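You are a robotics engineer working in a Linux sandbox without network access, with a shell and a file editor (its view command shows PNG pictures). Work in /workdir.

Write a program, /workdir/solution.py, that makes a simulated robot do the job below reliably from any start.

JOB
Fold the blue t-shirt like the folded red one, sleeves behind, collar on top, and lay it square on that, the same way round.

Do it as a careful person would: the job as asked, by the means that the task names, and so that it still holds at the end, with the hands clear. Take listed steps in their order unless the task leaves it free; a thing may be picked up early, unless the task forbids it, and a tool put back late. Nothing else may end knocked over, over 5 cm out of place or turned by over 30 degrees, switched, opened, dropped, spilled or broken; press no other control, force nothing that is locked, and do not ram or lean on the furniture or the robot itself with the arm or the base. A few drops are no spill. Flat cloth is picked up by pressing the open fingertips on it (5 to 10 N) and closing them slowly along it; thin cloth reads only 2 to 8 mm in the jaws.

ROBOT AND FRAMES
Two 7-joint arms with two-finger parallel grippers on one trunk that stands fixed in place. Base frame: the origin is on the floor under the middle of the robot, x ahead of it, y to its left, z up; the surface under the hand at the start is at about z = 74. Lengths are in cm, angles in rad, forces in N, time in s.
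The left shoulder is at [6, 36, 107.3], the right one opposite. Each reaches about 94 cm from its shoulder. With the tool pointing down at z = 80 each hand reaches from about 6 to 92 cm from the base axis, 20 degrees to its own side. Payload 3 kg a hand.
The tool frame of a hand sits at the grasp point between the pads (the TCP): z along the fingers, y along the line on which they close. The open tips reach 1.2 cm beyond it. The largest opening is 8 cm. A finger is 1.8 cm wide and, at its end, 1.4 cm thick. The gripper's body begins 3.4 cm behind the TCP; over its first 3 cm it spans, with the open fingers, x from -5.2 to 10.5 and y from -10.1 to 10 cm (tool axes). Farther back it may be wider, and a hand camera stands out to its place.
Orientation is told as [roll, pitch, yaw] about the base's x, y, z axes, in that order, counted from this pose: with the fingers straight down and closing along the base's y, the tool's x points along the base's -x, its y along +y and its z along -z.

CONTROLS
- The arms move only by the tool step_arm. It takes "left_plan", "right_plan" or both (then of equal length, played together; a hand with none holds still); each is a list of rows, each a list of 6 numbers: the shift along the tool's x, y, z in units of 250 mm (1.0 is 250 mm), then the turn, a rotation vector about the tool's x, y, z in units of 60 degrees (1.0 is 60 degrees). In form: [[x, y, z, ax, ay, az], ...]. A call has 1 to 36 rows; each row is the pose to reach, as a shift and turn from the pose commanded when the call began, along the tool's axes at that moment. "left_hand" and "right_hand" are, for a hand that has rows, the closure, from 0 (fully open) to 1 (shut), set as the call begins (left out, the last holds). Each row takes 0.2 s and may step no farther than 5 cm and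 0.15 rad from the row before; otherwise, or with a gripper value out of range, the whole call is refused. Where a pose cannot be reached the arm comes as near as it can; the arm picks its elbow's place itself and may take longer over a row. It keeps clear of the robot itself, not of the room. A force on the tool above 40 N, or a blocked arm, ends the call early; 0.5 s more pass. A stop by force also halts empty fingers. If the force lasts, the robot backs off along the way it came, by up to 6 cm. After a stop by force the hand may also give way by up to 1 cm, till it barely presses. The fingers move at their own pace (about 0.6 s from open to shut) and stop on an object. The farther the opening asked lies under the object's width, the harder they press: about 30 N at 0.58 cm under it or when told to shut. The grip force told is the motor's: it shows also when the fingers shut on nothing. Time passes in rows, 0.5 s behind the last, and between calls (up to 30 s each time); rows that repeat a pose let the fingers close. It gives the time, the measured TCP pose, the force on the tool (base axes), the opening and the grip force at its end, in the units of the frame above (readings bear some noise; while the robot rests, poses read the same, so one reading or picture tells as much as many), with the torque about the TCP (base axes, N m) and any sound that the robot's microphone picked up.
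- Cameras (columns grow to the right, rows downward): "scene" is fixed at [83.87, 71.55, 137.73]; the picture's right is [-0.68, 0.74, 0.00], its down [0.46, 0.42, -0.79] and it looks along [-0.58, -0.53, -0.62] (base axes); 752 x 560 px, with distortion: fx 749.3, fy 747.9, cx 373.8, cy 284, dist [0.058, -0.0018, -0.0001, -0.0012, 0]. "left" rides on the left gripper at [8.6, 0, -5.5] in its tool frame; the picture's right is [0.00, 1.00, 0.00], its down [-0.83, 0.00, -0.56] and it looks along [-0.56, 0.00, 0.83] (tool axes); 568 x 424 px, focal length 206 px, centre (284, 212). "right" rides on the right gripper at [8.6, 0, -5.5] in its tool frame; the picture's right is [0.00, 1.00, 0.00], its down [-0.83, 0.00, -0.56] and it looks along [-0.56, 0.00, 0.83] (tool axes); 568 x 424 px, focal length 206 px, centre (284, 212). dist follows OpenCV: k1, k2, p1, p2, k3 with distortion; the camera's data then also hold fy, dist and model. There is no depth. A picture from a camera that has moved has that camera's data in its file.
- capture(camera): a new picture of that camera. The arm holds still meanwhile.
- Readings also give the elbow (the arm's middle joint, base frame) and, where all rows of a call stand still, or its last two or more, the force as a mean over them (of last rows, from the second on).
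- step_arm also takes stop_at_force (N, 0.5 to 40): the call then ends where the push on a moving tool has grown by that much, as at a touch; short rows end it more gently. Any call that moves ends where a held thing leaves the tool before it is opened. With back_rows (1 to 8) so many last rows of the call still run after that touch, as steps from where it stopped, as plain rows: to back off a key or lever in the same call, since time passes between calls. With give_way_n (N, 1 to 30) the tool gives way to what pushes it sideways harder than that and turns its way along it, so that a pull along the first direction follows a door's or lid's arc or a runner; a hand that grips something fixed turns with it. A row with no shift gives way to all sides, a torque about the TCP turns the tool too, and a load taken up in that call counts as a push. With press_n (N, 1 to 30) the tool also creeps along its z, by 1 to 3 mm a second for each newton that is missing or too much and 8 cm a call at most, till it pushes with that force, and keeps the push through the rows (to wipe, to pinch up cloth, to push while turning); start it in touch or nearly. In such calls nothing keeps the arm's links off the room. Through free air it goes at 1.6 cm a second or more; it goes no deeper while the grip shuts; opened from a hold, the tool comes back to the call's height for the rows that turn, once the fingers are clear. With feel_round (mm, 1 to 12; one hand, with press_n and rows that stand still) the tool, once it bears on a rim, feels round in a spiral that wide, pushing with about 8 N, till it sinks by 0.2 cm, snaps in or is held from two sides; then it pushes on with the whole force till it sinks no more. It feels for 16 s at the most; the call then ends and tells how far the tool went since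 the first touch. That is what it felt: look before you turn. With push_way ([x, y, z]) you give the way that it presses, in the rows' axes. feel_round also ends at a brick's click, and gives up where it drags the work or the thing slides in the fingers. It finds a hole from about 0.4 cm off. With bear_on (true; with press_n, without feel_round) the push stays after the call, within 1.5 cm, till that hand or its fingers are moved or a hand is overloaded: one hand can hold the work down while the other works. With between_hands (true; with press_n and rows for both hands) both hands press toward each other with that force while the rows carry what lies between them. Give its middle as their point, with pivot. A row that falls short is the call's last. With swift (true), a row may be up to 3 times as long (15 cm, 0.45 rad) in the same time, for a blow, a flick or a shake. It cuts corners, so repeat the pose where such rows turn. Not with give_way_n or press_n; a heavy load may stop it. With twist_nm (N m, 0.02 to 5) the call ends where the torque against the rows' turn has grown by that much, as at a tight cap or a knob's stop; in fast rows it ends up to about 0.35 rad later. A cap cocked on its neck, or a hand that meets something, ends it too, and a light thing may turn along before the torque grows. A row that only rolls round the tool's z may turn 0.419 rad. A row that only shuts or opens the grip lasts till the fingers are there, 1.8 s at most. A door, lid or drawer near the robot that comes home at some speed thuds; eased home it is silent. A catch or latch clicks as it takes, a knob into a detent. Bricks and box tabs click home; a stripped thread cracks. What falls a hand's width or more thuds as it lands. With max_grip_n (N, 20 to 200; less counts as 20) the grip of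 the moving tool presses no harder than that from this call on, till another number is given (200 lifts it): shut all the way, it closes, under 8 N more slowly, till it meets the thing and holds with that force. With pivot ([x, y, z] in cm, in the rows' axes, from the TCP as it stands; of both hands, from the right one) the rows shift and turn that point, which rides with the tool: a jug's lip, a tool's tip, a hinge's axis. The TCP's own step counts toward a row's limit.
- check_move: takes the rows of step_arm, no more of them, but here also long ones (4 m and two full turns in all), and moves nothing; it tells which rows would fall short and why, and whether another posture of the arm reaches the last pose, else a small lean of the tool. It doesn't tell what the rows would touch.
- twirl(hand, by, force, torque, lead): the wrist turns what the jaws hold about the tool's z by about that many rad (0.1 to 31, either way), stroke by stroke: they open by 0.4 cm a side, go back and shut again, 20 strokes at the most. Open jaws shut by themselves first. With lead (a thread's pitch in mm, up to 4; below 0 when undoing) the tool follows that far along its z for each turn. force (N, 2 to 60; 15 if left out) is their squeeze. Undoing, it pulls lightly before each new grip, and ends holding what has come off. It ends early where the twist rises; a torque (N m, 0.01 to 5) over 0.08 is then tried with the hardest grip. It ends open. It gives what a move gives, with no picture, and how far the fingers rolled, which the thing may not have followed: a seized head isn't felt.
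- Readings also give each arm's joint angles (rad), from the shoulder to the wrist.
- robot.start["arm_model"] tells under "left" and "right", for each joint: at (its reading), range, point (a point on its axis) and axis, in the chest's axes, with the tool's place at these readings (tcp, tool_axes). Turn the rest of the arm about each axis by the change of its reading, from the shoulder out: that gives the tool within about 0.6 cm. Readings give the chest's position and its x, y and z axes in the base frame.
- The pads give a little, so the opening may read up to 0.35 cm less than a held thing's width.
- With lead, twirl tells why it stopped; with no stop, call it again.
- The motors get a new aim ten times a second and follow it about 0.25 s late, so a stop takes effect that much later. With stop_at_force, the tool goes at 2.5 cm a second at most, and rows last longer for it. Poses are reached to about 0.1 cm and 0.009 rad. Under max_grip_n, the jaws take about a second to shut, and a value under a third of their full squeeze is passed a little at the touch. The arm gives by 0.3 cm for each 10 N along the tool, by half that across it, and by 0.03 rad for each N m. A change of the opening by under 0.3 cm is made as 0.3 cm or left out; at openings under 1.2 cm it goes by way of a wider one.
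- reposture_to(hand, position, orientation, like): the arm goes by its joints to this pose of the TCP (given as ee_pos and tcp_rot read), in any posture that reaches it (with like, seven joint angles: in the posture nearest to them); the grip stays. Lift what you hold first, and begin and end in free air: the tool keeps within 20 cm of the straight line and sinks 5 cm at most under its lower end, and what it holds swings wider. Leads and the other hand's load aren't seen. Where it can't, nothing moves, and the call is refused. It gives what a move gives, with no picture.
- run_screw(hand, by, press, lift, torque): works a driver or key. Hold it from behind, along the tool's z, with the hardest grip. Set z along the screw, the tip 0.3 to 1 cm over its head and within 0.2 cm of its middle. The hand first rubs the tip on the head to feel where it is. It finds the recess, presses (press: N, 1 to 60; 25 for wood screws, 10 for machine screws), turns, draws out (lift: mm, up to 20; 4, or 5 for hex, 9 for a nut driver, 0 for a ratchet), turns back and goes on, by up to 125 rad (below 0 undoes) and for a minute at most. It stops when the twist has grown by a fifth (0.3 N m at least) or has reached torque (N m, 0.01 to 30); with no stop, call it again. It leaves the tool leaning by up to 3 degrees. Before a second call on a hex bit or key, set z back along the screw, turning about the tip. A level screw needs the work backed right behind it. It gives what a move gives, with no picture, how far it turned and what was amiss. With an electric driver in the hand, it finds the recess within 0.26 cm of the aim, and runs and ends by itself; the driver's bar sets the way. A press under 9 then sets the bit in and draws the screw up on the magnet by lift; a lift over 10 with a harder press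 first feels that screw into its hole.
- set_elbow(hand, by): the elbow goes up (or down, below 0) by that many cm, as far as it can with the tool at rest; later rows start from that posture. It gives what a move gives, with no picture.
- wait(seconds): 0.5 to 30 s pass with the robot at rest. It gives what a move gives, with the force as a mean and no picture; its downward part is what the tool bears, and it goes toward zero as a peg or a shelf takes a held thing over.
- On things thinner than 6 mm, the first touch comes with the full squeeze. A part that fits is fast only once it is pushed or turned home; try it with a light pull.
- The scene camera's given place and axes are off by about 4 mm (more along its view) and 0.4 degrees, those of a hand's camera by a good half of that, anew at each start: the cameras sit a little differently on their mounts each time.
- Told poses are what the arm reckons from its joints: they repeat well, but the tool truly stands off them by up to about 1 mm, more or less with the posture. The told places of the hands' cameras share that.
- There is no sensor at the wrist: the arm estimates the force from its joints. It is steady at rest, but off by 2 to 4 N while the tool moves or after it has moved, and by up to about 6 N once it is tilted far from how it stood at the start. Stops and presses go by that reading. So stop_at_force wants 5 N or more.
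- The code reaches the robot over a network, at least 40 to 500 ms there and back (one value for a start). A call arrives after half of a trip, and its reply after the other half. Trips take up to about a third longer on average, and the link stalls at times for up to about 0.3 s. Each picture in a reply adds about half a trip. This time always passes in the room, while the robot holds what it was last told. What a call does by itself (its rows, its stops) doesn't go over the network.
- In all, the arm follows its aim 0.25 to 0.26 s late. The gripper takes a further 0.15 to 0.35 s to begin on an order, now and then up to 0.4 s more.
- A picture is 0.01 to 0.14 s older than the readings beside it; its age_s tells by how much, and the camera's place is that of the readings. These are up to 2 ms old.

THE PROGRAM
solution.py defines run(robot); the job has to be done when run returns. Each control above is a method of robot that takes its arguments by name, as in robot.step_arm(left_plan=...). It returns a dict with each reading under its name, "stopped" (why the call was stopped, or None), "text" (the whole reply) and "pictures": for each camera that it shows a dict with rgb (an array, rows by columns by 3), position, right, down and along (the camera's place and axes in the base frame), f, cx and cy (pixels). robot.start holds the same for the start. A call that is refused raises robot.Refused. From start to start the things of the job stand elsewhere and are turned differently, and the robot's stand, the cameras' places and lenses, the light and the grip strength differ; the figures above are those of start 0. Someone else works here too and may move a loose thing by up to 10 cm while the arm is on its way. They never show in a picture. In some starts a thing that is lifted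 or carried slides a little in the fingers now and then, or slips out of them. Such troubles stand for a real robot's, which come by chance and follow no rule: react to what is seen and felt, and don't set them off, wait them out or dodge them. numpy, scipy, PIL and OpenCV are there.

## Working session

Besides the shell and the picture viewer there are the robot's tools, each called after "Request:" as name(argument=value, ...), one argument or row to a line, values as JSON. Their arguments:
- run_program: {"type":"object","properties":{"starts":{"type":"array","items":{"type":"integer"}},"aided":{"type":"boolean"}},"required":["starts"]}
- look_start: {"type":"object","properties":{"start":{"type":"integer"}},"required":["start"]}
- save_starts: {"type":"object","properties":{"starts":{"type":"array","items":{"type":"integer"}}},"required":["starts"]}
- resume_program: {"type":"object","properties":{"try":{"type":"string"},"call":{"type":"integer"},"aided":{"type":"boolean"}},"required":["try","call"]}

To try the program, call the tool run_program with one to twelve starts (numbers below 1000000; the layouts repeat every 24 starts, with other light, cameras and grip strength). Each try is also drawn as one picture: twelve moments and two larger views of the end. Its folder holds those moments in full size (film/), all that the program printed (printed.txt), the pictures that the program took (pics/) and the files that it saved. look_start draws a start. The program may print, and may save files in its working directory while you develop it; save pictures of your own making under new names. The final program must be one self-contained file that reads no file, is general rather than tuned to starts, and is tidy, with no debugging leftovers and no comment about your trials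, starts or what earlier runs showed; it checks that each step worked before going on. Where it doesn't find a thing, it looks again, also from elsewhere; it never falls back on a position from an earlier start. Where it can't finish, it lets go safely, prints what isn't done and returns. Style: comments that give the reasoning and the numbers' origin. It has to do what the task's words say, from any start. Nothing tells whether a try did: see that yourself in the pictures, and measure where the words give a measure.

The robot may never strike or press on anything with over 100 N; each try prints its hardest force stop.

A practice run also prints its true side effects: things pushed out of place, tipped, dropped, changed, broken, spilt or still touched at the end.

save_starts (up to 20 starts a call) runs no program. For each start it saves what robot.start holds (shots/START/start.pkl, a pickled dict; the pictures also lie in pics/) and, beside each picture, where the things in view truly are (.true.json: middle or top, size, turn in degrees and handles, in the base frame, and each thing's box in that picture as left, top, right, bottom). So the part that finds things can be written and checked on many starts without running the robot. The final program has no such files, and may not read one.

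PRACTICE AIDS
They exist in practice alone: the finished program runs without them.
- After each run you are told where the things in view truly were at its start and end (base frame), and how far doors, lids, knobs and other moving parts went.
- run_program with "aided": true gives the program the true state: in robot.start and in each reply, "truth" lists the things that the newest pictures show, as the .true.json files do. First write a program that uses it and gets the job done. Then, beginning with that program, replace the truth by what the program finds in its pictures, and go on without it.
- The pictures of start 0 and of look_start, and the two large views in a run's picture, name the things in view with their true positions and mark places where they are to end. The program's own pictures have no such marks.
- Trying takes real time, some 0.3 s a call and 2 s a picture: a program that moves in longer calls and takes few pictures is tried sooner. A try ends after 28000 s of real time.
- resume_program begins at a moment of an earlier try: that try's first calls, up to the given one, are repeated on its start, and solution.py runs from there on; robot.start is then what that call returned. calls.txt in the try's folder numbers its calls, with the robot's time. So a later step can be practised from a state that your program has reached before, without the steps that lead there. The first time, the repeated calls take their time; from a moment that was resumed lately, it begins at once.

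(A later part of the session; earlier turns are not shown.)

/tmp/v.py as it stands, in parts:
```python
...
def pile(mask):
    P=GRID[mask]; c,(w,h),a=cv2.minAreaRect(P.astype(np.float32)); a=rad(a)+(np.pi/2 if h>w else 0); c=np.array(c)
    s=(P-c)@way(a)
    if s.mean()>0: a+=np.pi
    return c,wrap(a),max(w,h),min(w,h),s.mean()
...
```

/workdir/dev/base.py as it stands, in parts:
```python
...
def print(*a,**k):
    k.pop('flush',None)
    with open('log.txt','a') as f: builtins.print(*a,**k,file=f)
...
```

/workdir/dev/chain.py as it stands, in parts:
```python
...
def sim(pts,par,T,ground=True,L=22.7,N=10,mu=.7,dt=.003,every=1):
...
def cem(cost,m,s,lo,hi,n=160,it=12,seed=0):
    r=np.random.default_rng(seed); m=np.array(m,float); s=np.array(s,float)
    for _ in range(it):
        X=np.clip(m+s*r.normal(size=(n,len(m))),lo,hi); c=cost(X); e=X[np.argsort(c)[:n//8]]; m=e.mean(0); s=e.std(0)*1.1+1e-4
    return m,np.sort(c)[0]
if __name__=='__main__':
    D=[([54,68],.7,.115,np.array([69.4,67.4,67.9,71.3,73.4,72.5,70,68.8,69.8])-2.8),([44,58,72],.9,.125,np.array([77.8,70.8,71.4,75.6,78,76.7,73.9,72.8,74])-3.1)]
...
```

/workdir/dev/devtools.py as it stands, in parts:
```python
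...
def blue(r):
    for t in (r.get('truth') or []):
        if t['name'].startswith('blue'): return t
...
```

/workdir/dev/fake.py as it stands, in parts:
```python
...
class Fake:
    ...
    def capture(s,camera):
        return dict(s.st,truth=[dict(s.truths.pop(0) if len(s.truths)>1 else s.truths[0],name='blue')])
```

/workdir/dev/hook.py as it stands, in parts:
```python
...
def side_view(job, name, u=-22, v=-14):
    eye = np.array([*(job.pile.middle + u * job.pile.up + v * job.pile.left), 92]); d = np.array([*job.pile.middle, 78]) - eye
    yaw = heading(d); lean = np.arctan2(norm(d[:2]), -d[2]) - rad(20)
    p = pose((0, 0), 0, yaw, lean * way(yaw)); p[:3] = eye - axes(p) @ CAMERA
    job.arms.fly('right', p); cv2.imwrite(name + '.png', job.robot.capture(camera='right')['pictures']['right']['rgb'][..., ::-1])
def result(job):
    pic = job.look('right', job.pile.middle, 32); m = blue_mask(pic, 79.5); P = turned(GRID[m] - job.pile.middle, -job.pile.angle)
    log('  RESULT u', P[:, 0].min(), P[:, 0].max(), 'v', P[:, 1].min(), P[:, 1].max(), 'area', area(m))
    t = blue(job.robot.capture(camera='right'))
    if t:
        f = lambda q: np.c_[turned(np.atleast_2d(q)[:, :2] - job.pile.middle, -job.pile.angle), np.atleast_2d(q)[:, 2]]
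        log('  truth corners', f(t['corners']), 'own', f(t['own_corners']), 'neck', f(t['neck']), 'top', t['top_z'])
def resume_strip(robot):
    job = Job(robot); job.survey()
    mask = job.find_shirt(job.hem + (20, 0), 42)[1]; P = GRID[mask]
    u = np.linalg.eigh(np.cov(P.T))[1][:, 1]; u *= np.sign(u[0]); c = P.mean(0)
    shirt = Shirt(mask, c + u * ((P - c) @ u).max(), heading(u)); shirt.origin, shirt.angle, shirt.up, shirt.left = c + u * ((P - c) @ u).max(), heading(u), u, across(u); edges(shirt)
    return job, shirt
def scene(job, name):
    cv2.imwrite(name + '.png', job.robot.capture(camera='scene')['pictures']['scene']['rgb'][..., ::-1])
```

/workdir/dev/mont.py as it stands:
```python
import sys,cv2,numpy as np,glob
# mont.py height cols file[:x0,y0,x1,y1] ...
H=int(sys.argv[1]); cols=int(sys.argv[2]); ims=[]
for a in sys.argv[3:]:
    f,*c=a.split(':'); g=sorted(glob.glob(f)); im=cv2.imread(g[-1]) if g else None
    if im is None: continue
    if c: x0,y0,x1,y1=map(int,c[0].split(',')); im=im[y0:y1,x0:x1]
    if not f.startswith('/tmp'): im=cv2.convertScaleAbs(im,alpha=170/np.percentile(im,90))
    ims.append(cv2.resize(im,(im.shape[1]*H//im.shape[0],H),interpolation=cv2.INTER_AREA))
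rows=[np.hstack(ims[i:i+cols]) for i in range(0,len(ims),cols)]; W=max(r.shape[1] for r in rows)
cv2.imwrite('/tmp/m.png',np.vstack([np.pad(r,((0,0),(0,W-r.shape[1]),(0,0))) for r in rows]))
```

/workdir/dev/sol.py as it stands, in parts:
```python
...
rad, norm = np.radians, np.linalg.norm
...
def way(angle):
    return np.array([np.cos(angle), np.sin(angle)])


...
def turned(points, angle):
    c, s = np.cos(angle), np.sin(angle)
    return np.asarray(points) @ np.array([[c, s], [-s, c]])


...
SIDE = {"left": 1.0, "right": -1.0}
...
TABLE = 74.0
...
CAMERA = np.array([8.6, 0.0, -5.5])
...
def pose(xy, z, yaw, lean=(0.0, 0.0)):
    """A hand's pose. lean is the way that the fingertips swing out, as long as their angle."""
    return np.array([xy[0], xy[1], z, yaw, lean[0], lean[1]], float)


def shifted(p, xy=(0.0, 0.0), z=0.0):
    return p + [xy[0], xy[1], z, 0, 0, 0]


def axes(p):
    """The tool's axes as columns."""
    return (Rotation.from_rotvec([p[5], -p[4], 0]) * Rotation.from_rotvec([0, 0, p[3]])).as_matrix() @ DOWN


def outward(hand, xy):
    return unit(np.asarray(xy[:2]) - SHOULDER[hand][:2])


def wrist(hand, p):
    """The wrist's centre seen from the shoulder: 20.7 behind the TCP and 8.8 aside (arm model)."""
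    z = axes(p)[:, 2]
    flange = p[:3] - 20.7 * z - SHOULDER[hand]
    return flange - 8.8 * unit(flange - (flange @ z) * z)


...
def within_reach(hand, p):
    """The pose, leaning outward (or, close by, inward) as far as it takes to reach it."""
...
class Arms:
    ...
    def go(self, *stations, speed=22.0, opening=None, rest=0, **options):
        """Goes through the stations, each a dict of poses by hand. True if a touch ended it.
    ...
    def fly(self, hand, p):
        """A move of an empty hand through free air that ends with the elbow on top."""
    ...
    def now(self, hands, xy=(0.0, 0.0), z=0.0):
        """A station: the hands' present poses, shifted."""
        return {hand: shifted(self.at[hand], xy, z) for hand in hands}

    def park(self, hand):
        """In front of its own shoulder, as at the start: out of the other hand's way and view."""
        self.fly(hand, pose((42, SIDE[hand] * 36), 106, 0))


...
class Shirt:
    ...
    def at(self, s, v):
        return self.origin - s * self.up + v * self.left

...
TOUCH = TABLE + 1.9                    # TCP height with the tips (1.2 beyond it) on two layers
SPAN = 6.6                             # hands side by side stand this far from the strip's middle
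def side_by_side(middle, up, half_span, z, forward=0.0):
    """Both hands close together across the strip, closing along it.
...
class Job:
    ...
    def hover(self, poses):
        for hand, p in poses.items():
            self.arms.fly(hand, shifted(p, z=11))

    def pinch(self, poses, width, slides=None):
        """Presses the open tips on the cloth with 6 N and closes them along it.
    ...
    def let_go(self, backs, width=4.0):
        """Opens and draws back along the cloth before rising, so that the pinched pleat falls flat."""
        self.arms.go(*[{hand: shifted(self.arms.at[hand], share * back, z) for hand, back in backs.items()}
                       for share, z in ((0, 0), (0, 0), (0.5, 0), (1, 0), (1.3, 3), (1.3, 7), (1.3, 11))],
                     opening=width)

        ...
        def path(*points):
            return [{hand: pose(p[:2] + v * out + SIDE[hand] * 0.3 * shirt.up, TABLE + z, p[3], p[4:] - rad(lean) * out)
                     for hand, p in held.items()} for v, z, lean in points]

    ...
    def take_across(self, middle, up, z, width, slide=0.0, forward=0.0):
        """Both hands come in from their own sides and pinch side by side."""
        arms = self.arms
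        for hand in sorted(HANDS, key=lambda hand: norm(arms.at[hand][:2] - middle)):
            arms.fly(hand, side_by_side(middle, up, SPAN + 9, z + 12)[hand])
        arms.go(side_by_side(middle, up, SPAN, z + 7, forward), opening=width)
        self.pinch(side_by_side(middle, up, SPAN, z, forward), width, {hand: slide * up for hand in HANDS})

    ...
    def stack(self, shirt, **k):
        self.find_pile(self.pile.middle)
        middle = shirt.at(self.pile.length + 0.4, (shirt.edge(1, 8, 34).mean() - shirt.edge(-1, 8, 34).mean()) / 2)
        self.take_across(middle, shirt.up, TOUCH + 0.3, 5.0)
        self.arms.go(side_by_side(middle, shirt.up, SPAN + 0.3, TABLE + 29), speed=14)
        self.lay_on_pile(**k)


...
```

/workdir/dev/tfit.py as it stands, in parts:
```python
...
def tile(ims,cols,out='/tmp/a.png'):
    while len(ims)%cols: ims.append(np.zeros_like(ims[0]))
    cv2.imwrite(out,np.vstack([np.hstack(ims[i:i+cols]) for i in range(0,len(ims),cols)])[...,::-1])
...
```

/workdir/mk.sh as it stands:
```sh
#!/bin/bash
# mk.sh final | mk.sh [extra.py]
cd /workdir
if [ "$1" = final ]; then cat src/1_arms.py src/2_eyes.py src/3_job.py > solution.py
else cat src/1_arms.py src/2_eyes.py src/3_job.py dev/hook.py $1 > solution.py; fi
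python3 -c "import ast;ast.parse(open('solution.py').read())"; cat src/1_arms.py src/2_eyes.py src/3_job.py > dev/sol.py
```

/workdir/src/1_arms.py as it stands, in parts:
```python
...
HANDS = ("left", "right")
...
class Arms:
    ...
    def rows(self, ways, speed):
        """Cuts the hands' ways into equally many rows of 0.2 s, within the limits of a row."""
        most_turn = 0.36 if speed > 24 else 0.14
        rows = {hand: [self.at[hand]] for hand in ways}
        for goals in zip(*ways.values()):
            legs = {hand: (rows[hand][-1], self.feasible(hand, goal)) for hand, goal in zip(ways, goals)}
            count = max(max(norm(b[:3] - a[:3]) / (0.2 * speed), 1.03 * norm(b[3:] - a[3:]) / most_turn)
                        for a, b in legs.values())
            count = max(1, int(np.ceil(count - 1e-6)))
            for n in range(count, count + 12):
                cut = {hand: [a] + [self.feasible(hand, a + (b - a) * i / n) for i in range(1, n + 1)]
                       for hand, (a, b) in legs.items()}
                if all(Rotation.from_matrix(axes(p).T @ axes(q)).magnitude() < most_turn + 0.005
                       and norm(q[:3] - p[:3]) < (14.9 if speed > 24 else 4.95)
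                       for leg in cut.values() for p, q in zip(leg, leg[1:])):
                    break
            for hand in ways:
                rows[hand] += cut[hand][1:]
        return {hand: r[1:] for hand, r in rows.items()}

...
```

```bash
cd /workdir && cat > dev/x5.py <<'E'
def peek(job,name,at,yaw,dist=30,hand='left'):
    d=np.r_[way(yaw)*np.cos(rad(15)),-np.sin(rad(15))]; eye=np.array(at)-dist*d
    p=pose((0,0),0,yaw,rad(55)*way(yaw)); p[:3]=eye-axes(p)@CAMERA
    job.arms.fly(hand,p); cv2.imwrite(name+'.png',job.robot.capture(camera=hand)['pictures'][hand]['rgb'][::-1,::-1,::-1])
@guarded
def run(robot):
    job, shirt = resume_strip(robot); arms=job.arms; pile=job.pile
    middle = shirt.at(23, 0); arms.park('left')
    p=pose(middle,TOUCH+.3,shirt.angle+np.pi/2); job.hover({'right':p}); job.pinch({'right':p},5.0)
    arms.go(arms.now(['right'],z=28),speed=12,rest=3); scene(job,'s0')
    peek(job,'s1',[*middle,95],rad(-20)); arms.park('left')
    def S(u,z,f): return {'right':pose(pile.middle+u*pile.up,pile.top+z,pile.angle+np.pi/2,rad(f)*pile.up)}
    arms.go(S(8,26,25),speed=16,rest=5)
    arms.go(*[S(*k) for k in ((8,24,25),(6,21,25),(2,17,25),(-1.5,12.5,22),(-5.5,7.5,20),(-8.2,4.2,18),(-9.3,3,18))],speed=12,rest=1)
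    job.let_go({'right':-3*pile.up},5); result(job); side_view(job,'w0')
E
./mk.sh dev/x5.py
```

```text
(no output)
```

Request:
resume_program(
  try="029_start5",
  call=66,
  aided=true,
)

```text
start 5: the program ran to its end; ended at 207 s after 27 calls; force stops 0; side effects: none; picture: runs/035_start5/film.png
truly, at the start (base frame, cm): blue t-shirt middle [69.5, 9.6, 76.8], its own corners (two of the hem, then the upper outer ends) [[65.8, 6.0, 74.2], [67.0, 12.0, 74.2], [62.9, 13.4, 75.0], [72.0, 3.1, 74.1]], the middle of its top edge [75.0, 12.4, 75.5], 20% lying open; folded red t-shirt middle [73.7, -31.2, 77.1], turned -88.0 degrees; folded cream t-shirt middle [74.7, -30.7, 75.0], turned -90.0 degrees
truly, at the end (base frame, cm): blue t-shirt middle [75.7, -31.4, 80.1], its own corners (two of the hem, then the upper outer ends) [[77.8, -25.2, 78.3], [76.7, -32.8, 78.4], [82.3, -31.6, 78.3], [82.6, -23.1, 78.3]], the middle of its top edge [85.8, -38.6, 80.2], 28% lying open; folded red t-shirt middle [73.7, -31.2, 77.1], turned -88.0 degrees; folded cream t-shirt middle [74.7, -30.7, 75.0], turned -90.0 degrees; ink cartridge box middle [62.8, -72.0, 76.4], turned -6.0 degrees
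```

```bash
cd /workdir && tail -n +6 runs/035_start5/log.txt; python3 dev/sheet.py 035 p4 "cols=1,S=12,half=18,z=79.5"; cd runs/035_start5; python3 ../../dev/mont.py 420 2 s0.png s1.png /tmp/a.png w0.png
```

```text
   pinch L[42.0, 36.0, 106.0] y0 l[0, 0] w3.83 R[63.6, 17.1, 75.5] y84 l[0, 0] w0.41
p4 right t 202.9 top 83.3 own [[77.8, -25.2, 78.3], [76.7, -32.8, 78.4], [82.3, -31.6, 78.3], [82.6, -23.1, 78.3]] neck [85.8, -38.6, 80.2]
  RESULT u -10.43 11.54 v -11.87 11.03 area 352.5
  truth corners [[-8.9, 3.6, 78.6], [4.3, -12.5, 79.0], [11.4, -8.9, 80.5], [12.0, 11.4, 77.9]] own [[4.3, 5.8, 78.3], [2.8, -1.8, 78.4], [8.5, -0.9, 78.3], [9.2, 7.6, 78.3]] neck [[11.6, -8.1, 80.2]] top 83.3
```

View /tmp/m.png

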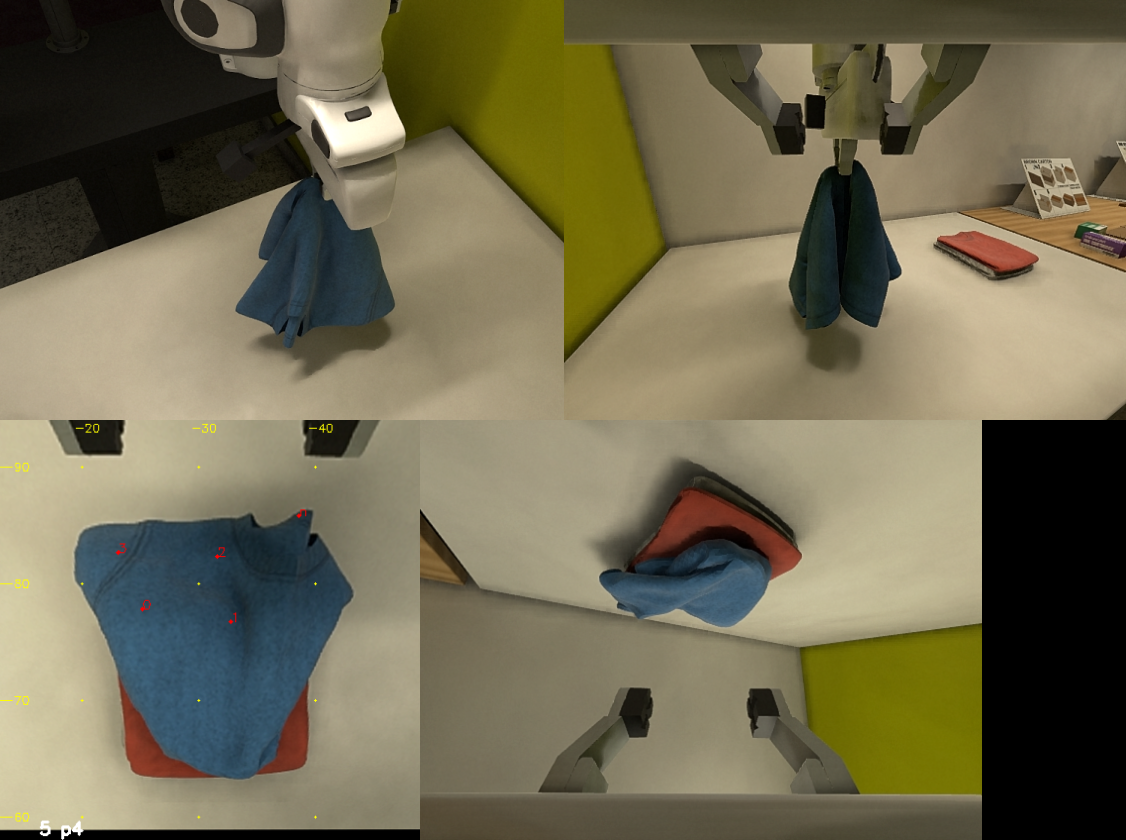

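```bash
cd /workdir && cat > /tmp/r.py <<'E'
import sys,json; sys.path.insert(0,'/workdir/dev')
from sol import *
L=json.load(open('/workdir/dev/layouts.json'))
def lim(l,z,W,most,span,f0):
    up=way(rad(l['yaw'])); best=-99
    for u in np.arange(14,-14,-.25):
        p=side_by_side(np.array(l['pile'][:2])+u*up,up,span,78.2+z,f0)['left']
        while norm(wrist('left',p))>W and norm(p[4:])<rad(most): p[4:]+=rad(1)*outward('left',p)
        if norm(wrist('left',p))<=W: return u
for n in (14,11,20,7,5,23,12,18):
    print(n,[[lim(L[n],z,*k) for z in (24,14,5)] for k in ((70.3,58,6.9,35),(70.3,70,6.9,35),(71,70,6.9,35),(71,70,7.6,35),(71,75,7.6,55))])
import pickle
s=pickle.load(open('/workdir/shots/0/start.pkl','rb')); print([ (j['range']) for j in s['arm_model']['left']['joints']] if 'joints' in s['arm_model']['left'] else s['arm_model']['left'])
E
python3 /tmp/r.py
```

```text
14 [[np.float64(6.25), np.float64(5.0), np.float64(2.25)], [np.float64(6.5), np.float64(5.0), np.float64(2.25)], [np.float64(7.5), np.float64(6.0), np.float64(3.25)], [np.float64(8.25), np.float64(6.75), np.float64(4.0)], [np.float64(8.25), np.float64(6.75), np.float64(4.0)]]
11 [[np.float64(5.5), np.float64(4.5), np.float64(2.5)], [np.float64(5.5), np.float64(4.5), np.float64(2.5)], [np.float64(6.25), np.float64(5.25), np.float64(3.25)], [np.float64(6.5), np.float64(5.5), np.float64(3.5)], [np.float64(6.5), np.float64(5.5), np.float64(3.25)]]
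20 [[np.float64(4.75), np.float64(3.5), np.float64(1.25)], [np.float64(4.75), np.float64(3.5), np.float64(1.25)], [np.float64(5.75), np.float64(4.25), np.float64(2.0)], [np.float64(6.0), np.float64(4.75), np.float64(2.5)], [np.float64(6.0), np.float64(4.75), np.float64(2.5)]]
7 [[np.float64(3.75), np.float64(2.5), np.float64(-0.5)], [np.float64(4.25), np.float64(2.5), np.float64(-0.5)], [np.float64(5.25), np.float64(3.5), np.float64(0.5)], [np.float64(6.0), np.float64(4.25), np.float64(1.5)], [np.float64(6.0), np.float64(4.25), np.float64(1.5)]]
5 [[np.float64(2.5), np.float64(1.25), np.float64(-1.25)], [np.float64(2.75), np.float64(1.25), np.float64(-1.25)], [np.float64(3.75), np.float64(2.25), np.float64(-0.25)], [np.float64(4.5), np.float64(3.0), np.float64(0.25)], [np.float64(4.5), np.float64(3.0), np.float64(0.25)]]
23 [[np.float64(1.5), np.float64(0.25), np.float64(-2.25)], [np.float64(1.75), np.float64(0.25), np.float64(-2.25)], [np.float64(2.75), np.float64(1.25), np.float64(-1.25)], [np.float64(3.25), np.float64(1.75), np.float64(-0.75)], [np.float64(3.25), np.float64(1.75), np.float64(-0.75)]]
12 [[np.float64(0.5), np.float64(-0.5), np.float64(-2.5)], [np.float64(0.75), np.float64(-0.5), np.float64(-2.5)], [np.float64(1.5), np.float64(0.25), np.float64(-1.75)], [np.float64(1.75), np.float64(0.5), np.float64(-1.5)], [np.float64(1.75), np.float64(0.5), np.float64(-1.75)]]
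18 [[np.float64(-1.5), np.float64(-2.75), np.float64(-5.0)], [np.float64(-1.5), np.float64(-2.75), np.float64(-5.0)], [np.float64(-0.5), np.float64(-1.75), np.float64(-4.0)], [np.float64(-0.25), np.float64(-1.5), np.float64(-3.75)], [np.float64(-0.25), np.float64(-1.5), np.float64(-3.75)]]
{'at': [-0.4201, -0.44541, 0.00698, 2.54242, 0.00332, 1.04493, -0.41486], 'range': [[-2.86234, 2.86234], [-1.72788, 1.72788], [-2.86234, 2.86234], [0.10472, 3.03687], [-2.86234, 2.86234], [-0.57596, 3.12414], [-3.64774, 2.07694]], 'point': [[6.0, 36.0, 0.0], [6.0, 36.0, 0.0], [-6.43, 30.45, 28.52], [0.39, 33.43, 32.07], [34.57, 48.48, 19.92], [34.57, 48.48, 19.92], [42.62, 52.03, 9.22]], 'axis': [[0.0, 0.0, -1.0], [-0.4078, 0.9131, 0.0], [0.3934, 0.1757, -0.9024], [-0.402, 0.9156, 0.003], [-0.7912, -0.349, 0.5022], [-0.4036, 0.9149, 0.0001], [0.0003, 0.0001, 1.0]], 'slides': [False, False, False, False, False, False, False], 'tcp': [42.62, 52.03, -0.78], 'tool_axes': [[-1.0, -0.0006, 0.0003], [-0.0006, 1.0, -0.0001], [-0.0003, -0.0001, -1.0]]}
```

```bash
cd /workdir && cat > dev/x6.py <<'E'
def tr(job,tag):
    r=job.robot.capture(camera='right'); t=blue(r); pile=job.pile
    f = lambda q: np.c_[turned(np.atleast_2d(q)[:, :2] - pile.middle, -pile.angle), np.atleast_2d(q)[:, 2]-pile.top]
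    red=[x for x in r.get('truth') or [] if 'red' in x['name']]
    cv2.imwrite(tag+'.png',r['pictures']['right']['rgb'][::-1,::-1,::-1][130:,100:480])
    if t: log(tag,'hem',f(t['own_corners'])[:2,0],'neck',f(t['neck'])[0],'box',f(t['corners'])[:,0].max(),'red',[x.get('centre') for x in red],'L',f(job.arms.last['left_ee_pos'])[0],'w',job.arms.last['left_width'],job.arms.last['right_width'])
    else: log(tag,'no truth')
@guarded
def run(robot):
    global reaches
    job, shirt = resume_strip(robot); arms=job.arms; pile=job.pile
    middle = shirt.at(23, 0)
    job.take_across(middle, shirt.up, TOUCH + 0.3, 5.0)
    arms.go(side_by_side(middle, shirt.up, SPAN + 0.3, TABLE + 31), speed=14)
    reaches=lambda hand,p,margin=0.0: norm(wrist(hand,p))<70.9-margin
    def S(u,z,f=50):
        while True:
            poses = side_by_side(pile.middle + u * pile.up, pile.up, SPAN + 0.3, pile.top + z, f)
            poses = {hand: within_reach(hand, p) for hand, p in poses.items()}
            if max(norm(p[4:]) for p in poses.values()) < rad(66): return poses
            u -= 0.25
    C={'static':[(3,27),(3,24),(2,21),(-1,17)],
       'jpush':[(3,27),(3,24),(1,21),(-2,17.5),(-4,15),(3,14.5)],
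       'jpush2':[(3,27),(3,23),(0,21),(-1,20.5),(3,20),(3,17.5),(0,16),(-1,15.5),(3,15)],
       'down':[(3,27),(3,23),(1,21.5),(3,20),(3,15)]}
    for name,path in C.items():
        arms.go(S(*path[0]),speed=16,rest=6)
        arms.go(*[S(*p) for p in path[1:]],speed=10); tr(job,name)
        arms.go(S(-1.5,12.5,40),S(-5.5,7.5,30),S(-8.2,4.2,22),S(-9.3,3,18),speed=12); tr(job,name+'_end')
        arms.go(S(-2,15,40),S(0,29),speed=16,rest=2)
E
./mk.sh dev/x6.py
```

```text
(no output)
```

Request:
resume_program(
  try="029_start5",
  call=66,
  aided=true,
)

```text
start 5: the program ran to its end; ended at 230 s after 40 calls; force stops 0; side effects: wash tee is still touched; picture: runs/036_start5/film.png
truly, at the start (base frame, cm): blue t-shirt middle [69.5, 9.6, 76.8], its own corners (two of the hem, then the upper outer ends) [[65.8, 6.0, 74.2], [67.0, 12.0, 74.2], [62.9, 13.4, 75.0], [72.0, 3.1, 74.1]], the middle of its top edge [75.0, 12.4, 75.5], 20% lying open; folded red t-shirt middle [73.7, -31.2, 77.1], turned -88.0 degrees; folded cream t-shirt middle [74.7, -30.7, 75.0], turned -90.0 degrees
truly, at the end (base frame, cm): blue t-shirt middle [76.5, -31.4, 97.6], its own corners (two of the hem, then the upper outer ends) [[75.5, -28.0, 88.0], [75.9, -36.8, 88.1], [77.1, -34.5, 89.4], [76.2, -29.5, 91.7]], the middle of its top edge [78.0, -31.6, 86.6], 11% lying open; folded red t-shirt middle [73.7, -31.2, 77.1], turned -88.0 degrees; folded cream t-shirt middle [74.7, -30.7, 75.0], turned -90.0 degrees
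```

```bash
cd /workdir && tail -n +6 runs/036_start5/log.txt; cd runs/036_start5; python3 ../../dev/mont.py 240 4 static.png jpush.png jpush2.png down.png static_end.png jpush_end.png jpush2_end.png down_end.png
```

```text
   pinch L[64.2, 23.5, 75.9] y-95 l[-2, -22] w0.61 R[63.0, 10.7, 76.0] y84 l[2, 22] w0.68
static hem [2.4, 2.0] neck [5.3, 0.2, 0.8] box 6.21 red [[73.7, -31.2, 77.1]] L [-1.0, 6.8, 17.0] w 0.59 0.63
static_end hem [1.9, 1.7] neck [5.5, 0.3, 0.9] box 6.69 red [[73.7, -31.2, 77.1]] L [-9.4, 6.8, 3.0] w 0.53 0.61
jpush hem [0.8, 1.1] neck [5.0, 0.1, 0.8] box 6.13 red [[73.7, -31.2, 77.1]] L [2.2, 6.8, 14.3] w 0.51 0.53
jpush_end hem [0.4, 0.8] neck [5.0, 0.1, 0.8] box 5.58 red [[73.7, -31.2, 77.1]] L [-9.4, 6.8, 3.0] w 0.49 0.49
jpush2 hem [3.2, 3.8] neck [4.2, -0.4, 0.6] box 9.75 red [[73.7, -31.2, 77.1]] L [2.4, 6.8, 14.8] w 0.49 0.48
jpush2_end hem [3.4, 3.1] neck [3.9, -0.4, 0.2] box 8.17 red [[73.7, -31.2, 77.1]] L [-9.3, 6.8, 3.0] w 0.48 0.48
down hem [4.3, 4.4] neck [4.8, -0.7, 0.3] box 10.66 red [[73.7, -31.2, 77.1]] L [2.5, 6.8, 14.9] w 0.48 0.46
down_end hem [4.2, 3.4] neck [4.2, -0.9, 0.1] box 8.47 red [[73.7, -31.2, 77.1]] L [-9.3, 6.8, 3.0] w 0.48 0.44
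```

View /tmp/m.png

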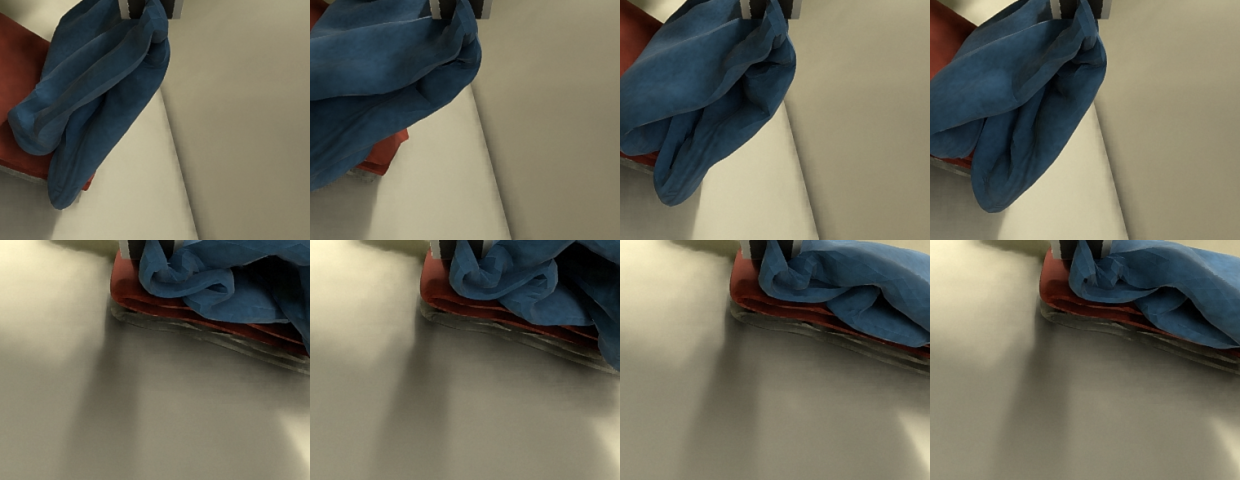

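```bash
cd /workdir && python3 - <<'E'
import pickle
for f in ('runs/032_start5/p2.pkl','runs/032_start5/p4.pkl'):
    for t in pickle.load(open(f,'rb'))['truth']: 
        if 'folded' in t['name']: print(t)
E
time python3 dev/chain.py
```

```text
{'name': 'folded red t-shirt', 'centre': [73.7, -31.2, 77.1], 'size': [18.9, 22.9, 2.1], 'yaw': -88.0, 'tilt': 0, 'foot_top_z': [76.1, 78.2]}
{'name': 'folded cream t-shirt', 'centre': [74.7, -30.7, 75.0], 'size': [18.9, 22.9, 2.1], 'yaw': -90.0, 'tilt': 0, 'foot_top_z': [73.8, 76.2]}
{'name': 'folded red t-shirt', 'centre': [80.0, -30.6, 77.1], 'size': [18.9, 22.9, 2.1], 'yaw': -86.0, 'tilt': 0, 'foot_top_z': [76.1, 78.2]}
{'name': 'folded cream t-shirt', 'centre': [78.9, -30.2, 75.0], 'size': [18.9, 22.9, 2.1], 'yaw': -89.0, 'tilt': 0, 'foot_top_z': [73.8, 76.2]}
[0.0, 0.01, 0.01, 1.364, 6.39, 1339.923, 0.08] 46.419392547556185
[[68.9 65.7 64.5 66.8 68.7 69.5 69.8 68.3 67. ]] [66.6 64.6 65.1 68.5 70.6 69.7 67.2 66.  67. ] peak 6.69874983222725 0.519
[[71.  68.4 69.2 72.3 73.8 73.9 72.5 70.9 70.7]] [74.7 67.7 68.3 72.5 74.9 73.6 70.8 69.7 70.9] peak 7.579580802855162 0.6900000000000001
[0.001, 0.01, 0.011, 1.266, 6.57, 1044.337, 0.08] 46.604703474685536
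[[68.8 65.8 64.4 66.7 68.8 69.5 69.8 68.4 66.9]] [66.6 64.6 65.1 68.5 70.6 69.7 67.2 66.  67. ] peak 6.8105545349075385 0.525
[[70.9 68.4 69.2 72.2 73.8 73.9 72.5 70.9 70.6]] [74.7 67.7 68.3 72.5 74.9 73.6 70.8 69.7 70.9] peak 7.610175626301668 0.6930000000000001
[0.001, 0.011, 0.011, 2.442, 3.9, 1041.611, 0.079] 50.06370052317607
[[68.9 65.9 64.5 66.6 68.6 69.3 69.5 68.4 67.3]] [66.6 64.6 65.1 68.5 70.6 69.7 67.2 66.  67. ] peak 7.510516996301817 0.522
[[70.7 68.4 69.4 72.2 73.6 73.6 72.4 71.2 71. ]] [74.7 67.7 68.3 72.5 74.9 73.6 70.8 69.7 70.9] peak 8.558888536590274 0.681
real	0m36.760s
user	0m36.169s
sys	0m0.393s
```

```bash
cd /workdir && which gcc g++ cc clang; python3 -c "import numba" ; cat > dev/opt.py <<'E'
import sys; sys.path.insert(0,'/workdir/dev')
from chain import *
ENS=np.array([[0,.1,.04,1.5,3,600],[0,.14,.06,2,4,1000],[0,.08,.03,1.2,2,300]]); LS=[22.7,22,23.2]
def build(X,K,z0,rest):
    B=len(X); du=np.clip(X[:,:K],-6,6); dz=np.clip(X[:,K:2*K],-7.5,7.5)
    u=np.zeros((B,K+1)); z=np.zeros((B,K+1)); z[:,K]=12
    u[:,K]=-1.3
    for k in range(K-1,-1,-1):
        z[:,k]=np.clip(z[:,k+1]-dz[:,k],12,36); lim=-np.maximum(22-z[:,k],0)*.13
        step=du[:,k]*np.where(u[:,k+1]>-5,.75,1.15); u[:,k]=np.minimum(u[:,k+1]-step,lim)
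    z[:,0]=np.maximum(z[:,0],z0)
    P=np.stack([u,z],-1); tail=np.tile([[-4,8],[-8,5],[-10,3.5]],(B,1,1))
    return np.concatenate([P,tail],1)
def land(P,pr=False):
    B=len(P); T=(P.shape[1]-1)*.2+.3; res=[]
    PP=np.repeat(P,3,0); par=np.tile(ENS,(B,1))
    for L in (22.5,18.5):
        x=sim(PP,par,T,L=L,N=8,mu=1.2,dt=.005,every=10)[-1]
        tip=x[:,-1,0]-2*np.maximum(x[:,-2,0]-x[:,-1,0]+2,0)
        res.append(tip.reshape(B,3))
    return res
if __name__=='__main__':
    K=int(sys.argv[1])
    for seed in range(int(sys.argv[2])):
        def cost(X):
            a,b=land(build(X,K,25,0)); return -(np.minimum(a,b+1).min(1)+.5*np.minimum(a,b+1).mean(1))
        m,c=cem(cost,[2]*K+[0]*(K-2)+[-6,-6],[4]*K+[5]*K,[-6]*K+[-7.5]*K,[6]*K+[7.5]*K,n=160,it=16,seed=seed)
        P=build(m[None],K,25,0); print(K,P[0].round(1).tolist(),[r.round(1).tolist() for r in land(P)],flush=True)
E
(timeout 550 python3 dev/opt.py 5 3 & timeout 550 python3 dev/opt.py 8 3; wait)
```

```text
5 [[-8.7, 26.4], [-4.5, 33.3], [-0.0, 25.9], [-0.0, 25.0], [-0.6, 17.6], [-1.3, 12.0], [-4.0, 8.0], [-8.0, 5.0], [-10.0, 3.5]] [[[4.0, 2.4, 5.1]], [[1.9, 1.2, 2.4]]]
8 [[-12.5, 25.0], [-5.9, 26.8], [-2.0, 25.7], [-8.7, 24.6], [-4.5, 31.6], [-0.0, 24.7], [-0.0, 26.3], [-0.4, 18.9], [-1.3, 12.0], [-4.0, 8.0], [-8.0, 5.0], [-10.0, 3.5]] [[[6.7, 4.1, 9.3]], [[3.6, 2.0, 4.4]]]
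5 [[-7.5, 27.7], [-4.5, 34.4], [-0.0, 27.0], [-0.0, 25.1], [-0.6, 17.7], [-1.3, 12.0], [-4.0, 8.0], [-8.0, 5.0], [-10.0, 3.5]] [[[3.6, 2.2, 4.6]], [[1.9, 1.2, 2.2]]]
8 [[-6.0, 25.0], [-1.9, 26.6], [-1.7, 30.2], [-8.4, 25.7], [-4.4, 31.5], [-0.0, 24.2], [-0.0, 26.0], [-0.4, 18.6], [-1.3, 12.0], [-4.0, 8.0], [-8.0, 5.0], [-10.0, 3.5]] [[[6.9, 3.3, 9.5]], [[3.5, 2.0, 4.3]]]
5 [[-7.6, 27.0], [-4.5, 34.3], [-0.0, 26.9], [-0.0, 25.2], [-0.6, 17.7], [-1.3, 12.0], [-4.0, 8.0], [-8.0, 5.0], [-10.0, 3.5]] [[[3.6, 2.2, 4.6]], [[1.9, 1.2, 2.3]]]
8 [[-6.8, 28.5], [-2.7, 27.3], [-1.2, 29.6], [-8.0, 24.1], [-4.4, 31.0], [-0.0, 23.8], [-0.0, 26.1], [-0.4, 18.7], [-1.3, 12.0], [-4.0, 8.0], [-8.0, 5.0], [-10.0, 3.5]] [[[6.9, 2.9, 9.6]], [[3.6, 2.0, 4.4]]]which: no gcc in (/usr/local/sbin:/usr/local/bin:/usr/sbin:/usr/bin:/sbin:/bin)
which: no g++ in (/usr/local/sbin:/usr/local/bin:/usr/sbin:/usr/bin:/sbin:/bin)
which: no cc in (/usr/local/sbin:/usr/local/bin:/usr/sbin:/usr/bin:/sbin:/bin)
which: no clang in (/usr/local/sbin:/usr/local/bin:/usr/sbin:/usr/bin:/sbin:/bin)
Traceback (most recent call last):
  File "<string>", line 1, in <module>
    import numba
ModuleNotFoundError: No module named 'numba'
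/workdir/dev/chain.py:10: RuntimeWarning: invalid value encountered in divide
  d=np.gradient(x,axis=1); d/=np.linalg.norm(d,axis=2)[...,None]; n=np.stack([-d[...,1],d[...,0]],-1); vn=(v*n).sum(2)
```

```bash
cd /workdir && cat > dev/sw.py <<'E'
def tr(job,tag,dt=0):
    r=job.robot.capture(camera='right'); t=blue(r); pile=job.pile
    f = lambda q: np.c_[turned(np.atleast_2d(q)[:, :2] - pile.middle, -pile.angle), np.atleast_2d(q)[:, 2]-pile.top]
    red=[x for x in r.get('truth') or [] if 'red' in x['name']]
    cv2.imwrite(tag+'.png',r['pictures']['right']['rgb'][::-1,::-1,::-1][130:,100:480])
    if t: log(tag,'dt',dt,'hem',f(t['own_corners'])[:2,0],'neck',f(t['neck'])[0],'box',f(t['corners'])[:,0].max(),'red',[x.get('centre')[:2] for x in red],'w',job.arms.last['left_width'],job.arms.last['right_width'])
    else: log(tag,'no truth')
def trials(robot,C):
    job, shirt = resume_strip(robot); arms=job.arms; pile=job.pile
    middle = shirt.at(23, 0)
    job.take_across(middle, shirt.up, TOUCH + 0.3, 5.0)
    arms.go(side_by_side(middle, shirt.up, SPAN + 0.3, TABLE + 31), speed=14)
    def station(along, height, forward, most=58):
        while True:
            poses = side_by_side(pile.middle + along * pile.up, pile.up, SPAN + 0.3, pile.top + height, forward)
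            poses = {hand: within_reach(hand, p) for hand, p in poses.items()}
            if max(norm(p[4:]) for p in poses.values()) < rad(most): return along, poses
            along -= 0.25
    turn,far=station(10,19,35); log('turn',turn)
    def S(u,z): return {h:shifted(p,u*pile.up,z-19) for h,p in far.items()}
    for name,path in C.items():
        arms.go(S(*path[0]),speed=18,rest=5); t0=arms.last['clock']
        arms.go(*[S(*p) for p in path[1:]],speed=74.5); tr(job,name,arms.last['clock']-t0-.2*(len(path)-1))
        arms.go(S(-2,29),speed=20)
E
cat dev/sw.py > dev/x7.py; cat >> dev/x7.py <<'E'
@guarded
def run(robot):
    trials(robot,{'rise':[(-27,24),(-13,22),(0,24),(0,31),(-0.4,16.7),(-4,8)],
       'high':[(-27,27),(-13,26),(0,26),(0,31),(-0.4,16.7),(-4,8)],
       'norise':[(-27,24),(-13,22),(0,24),(-0.4,16.7),(-4,8)],
       'back3':[(-30,24),(-16,22),(-3,24),(-3,31),(-3.4,16.7),(-7,8)],
       'short':[(-13,25),(0,24),(0,31),(-0.4,16.7),(-4,8)],
       'rise2':[(-27,24),(-13,22),(0,24),(0,31),(-0.4,16.7),(-4,8)]})
E
./mk.sh dev/x7.py
```

```text
(no output)
```

Request:
resume_program(
  try="029_start5",
  call=66,
  aided=true,
)

```text
start 5: the program ran to its end; ended at 237 s after 40 calls; force stops 0; side effects: wash tee is still touched; picture: runs/037_start5/film.png
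truly, at the start (base frame, cm): blue t-shirt middle [69.5, 9.6, 76.8], its own corners (two of the hem, then the upper outer ends) [[65.8, 6.0, 74.2], [67.0, 12.0, 74.2], [62.9, 13.4, 75.0], [72.0, 3.1, 74.1]], the middle of its top edge [75.0, 12.4, 75.5], 20% lying open; folded red t-shirt middle [73.7, -31.2, 77.1], turned -88.0 degrees; folded cream t-shirt middle [74.7, -30.7, 75.0], turned -90.0 degrees
truly, at the end (base frame, cm): blue t-shirt middle [75.7, -31.4, 97.5], its own corners (two of the hem, then the upper outer ends) [[75.6, -28.0, 87.9], [74.9, -36.4, 87.8], [75.0, -33.9, 89.2], [74.9, -31.1, 92.2]], the middle of its top edge [77.0, -30.5, 86.5], 10% lying open; folded red t-shirt middle [73.7, -31.2, 77.1], turned -88.0 degrees; folded cream t-shirt middle [74.7, -30.7, 75.0], turned -90.0 degrees
```

```bash
cd /workdir && tail -n +6 runs/037_start5/log.txt
```

```text
   pinch L[64.2, 23.5, 75.9] y-95 l[-2, -22] w0.65 R[63.0, 10.7, 76.0] y84 l[2, 22] w0.66
turn 2.25
rise dt 1.9 hem [11.0, 9.4] neck [13.4, -0.0, -3.8] box 12.4 red [[73.7, -31.2]] w 0.53 0.61
high dt 2.0 hem [11.0, 10.0] neck [12.6, 0.2, -3.9] box 11.79 red [[73.7, -31.2]] w 0.51 0.61
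norise dt 1.1 hem [5.1, 4.3] neck [5.3, 0.3, 0.1] box 10.27 red [[73.7, -31.2]] w 0.49 0.61
back3 dt 1.7 hem [4.9, 2.8] neck [8.3, 0.4, 0.1] box 9.06 red [[73.7, -31.2]] w 0.49 0.61
short dt 1.7 hem [6.1, 3.3] neck [8.7, 1.0, 0.6] box 11.09 red [[73.7, -31.2]] w 0.49 0.61
rise2 dt 1.9 hem [11.6, 9.4] neck [13.4, 0.2, -4.0] box 12.4 red [[73.7, -31.2]] w 0.48 0.61
```

```bash
cd /workdir && sed -i 's/most_turn = 0.36 if speed > 24 else 0.14/most_turn = 0.43 if speed > 24 else 0.14/' src/1_arms.py && python3 - <<'E'
s=open('dev/sw.py').read()
s=s.replace("    def S(u,z): return {h:shifted(p,u*pile.up,z-19) for h,p in far.items()}\n","""    base=side_by_side(pile.middle,pile.up,SPAN,0)
    def S(u,z,k=1): return {h:np.r_[shifted(p,u*pile.up,z-19)[:4],base[h][4:]+k*(p[4:]-base[h][4:])] for h,p in far.items()}
""").replace("arms.last['clock']-t0-.2*(len(path)-1))","(round(arms.last['clock']-t0-.2*n,2),n,len(path)-1))").replace("t0=arms.last['clock']\n","t0=arms.last['clock']; n=len(arms.rows({h:[S(*p)[h] for p in path[1:]] for h in HANDS},74.5)['left'])\n")
open('dev/sw.py','w').write(s)
E
cat dev/sw.py > dev/x7.py; cat >> dev/x7.py <<'E'
@guarded
def run(robot):
    trials(robot,{'F1':[(-21,26,.1),(-9,26,.55),(0,28,1),(-1,18,.9),(-4,8,.6)],
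      'F2':[(-21,26,.1),(-9,26,.55),(0,29,1),(0,27,1),(-1.5,15,.85),(-4,8,.6)],
      'F3':[(-30,26,0),(-17,26,.2),(-7,27,.6),(0,30,1),(-1,18,.9),(-4,8,.6)],
      'F4':[(-22,26,.1),(-10,26,.55),(-2,33,1),(-2,20,1),(-4,8,.7)],
      'F5':[(-23,26,.1),(-11,25,.55),(-3,28,1),(-3,29,1),(-3,16,1),(-6,7,.7)],
      'F6':[(-23,26,.1),(-11,25,.55),(-3,29,1),(-3,20,1),(-5,9,.8),(-6,7,.7)]})
E
./mk.sh dev/x7.py
```

```text
(no output)
```

Request:
resume_program(
  try="029_start5",
  call=66,
  aided=true,
)

```text
start 5: the program ran to its end; ended at 227 s after 40 calls; force stops 0; side effects: wash tee is still touched; picture: runs/038_start5/film.png
truly, at the start (base frame, cm): blue t-shirt middle [69.5, 9.6, 76.8], its own corners (two of the hem, then the upper outer ends) [[65.8, 6.0, 74.2], [67.0, 12.0, 74.2], [62.9, 13.4, 75.0], [72.0, 3.1, 74.1]], the middle of its top edge [75.0, 12.4, 75.5], 20% lying open; folded red t-shirt middle [73.7, -31.2, 77.1], turned -88.0 degrees; folded cream t-shirt middle [74.7, -30.7, 75.0], turned -90.0 degrees
truly, at the end (base frame, cm): blue t-shirt middle [76.3, -31.5, 96.9], its own corners (two of the hem, then the upper outer ends) [[77.1, -26.3, 87.3], [75.9, -37.5, 86.7], [76.6, -36.7, 87.7], [75.1, -29.8, 91.5]], the middle of its top edge [77.9, -29.8, 85.8], 12% lying open; folded red t-shirt middle [73.7, -31.2, 77.1], turned -88.0 degrees; folded cream t-shirt middle [74.7, -30.7, 75.0], turned -90.0 degrees
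```

```bash
cd /workdir && tail -n +6 runs/038_start5/log.txt
```

```text
   pinch L[64.2, 23.4, 75.9] y-95 l[-2, -22] w0.61 R[62.9, 10.7, 76.0] y84 l[2, 22] w0.63
turn 2.25
F1 dt (1.3, 4, 4) hem [9.0, 9.2] neck [12.4, 1.1, -2.4] box 12.2 red [[73.7, -31.2]] w 0.53 0.51
F2 dt (0.9, 5, 5) hem [1.3, 2.6] neck [4.7, 1.1, 0.3] box 6.55 red [[73.7, -31.2]] w 0.51 0.46
F3 dt (1.1, 5, 5) hem [8.4, 8.2] neck [12.0, 1.2, -0.4] box 10.43 red [[73.7, -31.2]] w 0.48 0.42
F4 dt (0.6, 4, 4) hem [10.2, 10.9] neck [13.1, 0.5, -4.0] box 12.63 red [[73.7, -31.2]] w 0.46 0.41
F5 dt (1.4, 5, 5) hem [6.2, 7.1] neck [12.2, 1.0, -0.7] box 10.65 red [[73.7, -31.2]] w 0.44 0.37
F6 dt (0.6, 5, 5) hem [9.6, 10.0] neck [12.5, 0.2, -3.6] box 12.23 red [[73.7, -31.2]] w 0.41 0.36
```

```bash
cd /workdir && cat > dev/x8.py <<'E'
def flick(job,U=-2,end=-9.3,zend=3):
    arms,pile=job.arms,job.pile
    def S(u,z,k):
        poses=side_by_side(pile.middle+u*pile.up,pile.up,SPAN+.3,pile.top+z,k*35)
        poses['left'][4:]+=k*rad(14)*outward('left',poses['left']); return poses
    arms.go(S(U-20,26,.1),speed=18,rest=5); t0=arms.last['clock']
    arms.go(S(U-8,25,.55),S(U,29,1),S(U,20,1),S(U-2,9,.8),S(U-3,7,.7),speed=74); log('dt',arms.last['clock']-t0-1)
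    arms.go(S(end+1.1,zend+1.2,.5),S(end,zend,.5),speed=8)
    arms.go(*[{hand: shifted(arms.at[hand], -back * pile.up + SIDE[hand] * apart * pile.left, z) for hand in HANDS}
                  for back, apart, z in ((0, 0, 0), (0, 0, 0), (1.5, 0, 0), (3, 0, 0.5), (4, 1, 3), (4, 3, 7), (4, 9, 11))],opening=5)
@guarded
def run(robot):
    job, shirt = resume_strip(robot); arms=job.arms; pile=job.pile
    middle = shirt.at(23, 0)
    job.take_across(middle, shirt.up, TOUCH + 0.3, 5.0)
    arms.go(side_by_side(middle, shirt.up, SPAN + 0.3, TABLE + 31), speed=14)
    flick(job); result(job); side_view(job,'w0')
E
./mk.sh dev/x8.py
```

```text
(no output)
```

Request:
resume_program(
  try="029_start5",
  call=66,
  aided=true,
)

```text
start 5: the program ran to its end; ended at 207 s after 26 calls; force stops 0; side effects: none; picture: runs/039_start5/film.png
truly, at the start (base frame, cm): blue t-shirt middle [69.5, 9.6, 76.8], its own corners (two of the hem, then the upper outer ends) [[65.8, 6.0, 74.2], [67.0, 12.0, 74.2], [62.9, 13.4, 75.0], [72.0, 3.1, 74.1]], the middle of its top edge [75.0, 12.4, 75.5], 20% lying open; folded red t-shirt middle [73.7, -31.2, 77.1], turned -88.0 degrees; folded cream t-shirt middle [74.7, -30.7, 75.0], turned -90.0 degrees
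truly, at the end (base frame, cm): blue t-shirt middle [73.4, -31.4, 79.4], its own corners (two of the hem, then the upper outer ends) [[81.3, -20.6, 78.2], [80.2, -40.6, 78.6], [80.8, -31.1, 78.9], [77.8, -32.1, 79.6]], the middle of its top edge [85.3, -30.4, 78.0], 32% lying open; folded red t-shirt middle [73.7, -31.2, 77.1], turned -88.0 degrees; folded cream t-shirt middle [74.7, -30.7, 75.0], turned -90.0 degrees
```

```bash
cd /workdir && tail -n +6 runs/039_start5/log.txt; python3 dev/sheet.py 039 p2,p4 "cols=2,S=14,half=16,z=79.5"; cd runs/039_start5; python3 ../../dev/mont.py 440 2 /tmp/a.png w0.png
```

```text
   pinch L[64.2, 23.5, 76.0] y-95 l[-2, -22] w0.63 R[63.0, 10.7, 75.9] y84 l[2, 22] w0.70
dt 0.6
p4 right t 202.7 top 81.6 own [[81.3, -20.6, 78.2], [80.2, -40.6, 78.6], [80.8, -31.1, 78.9], [77.8, -32.1, 79.6]] neck [85.3, -30.4, 78.0]
  RESULT u -10.97 10.76 v -11.66 10.72 area 430.38
  truth corners [[-9.2, 10.1, 80.6], [-10.0, -9.6, 79.7], [8.9, -12.5, 77.3], [9.5, 10.8, 78.7]] own [[8.1, 10.1, 78.2], [5.9, -9.8, 78.6], [7.0, -0.3, 78.9], [3.9, -1.1, 79.6]] neck [[11.5, 0.1, 78.0]] top 81.6
```

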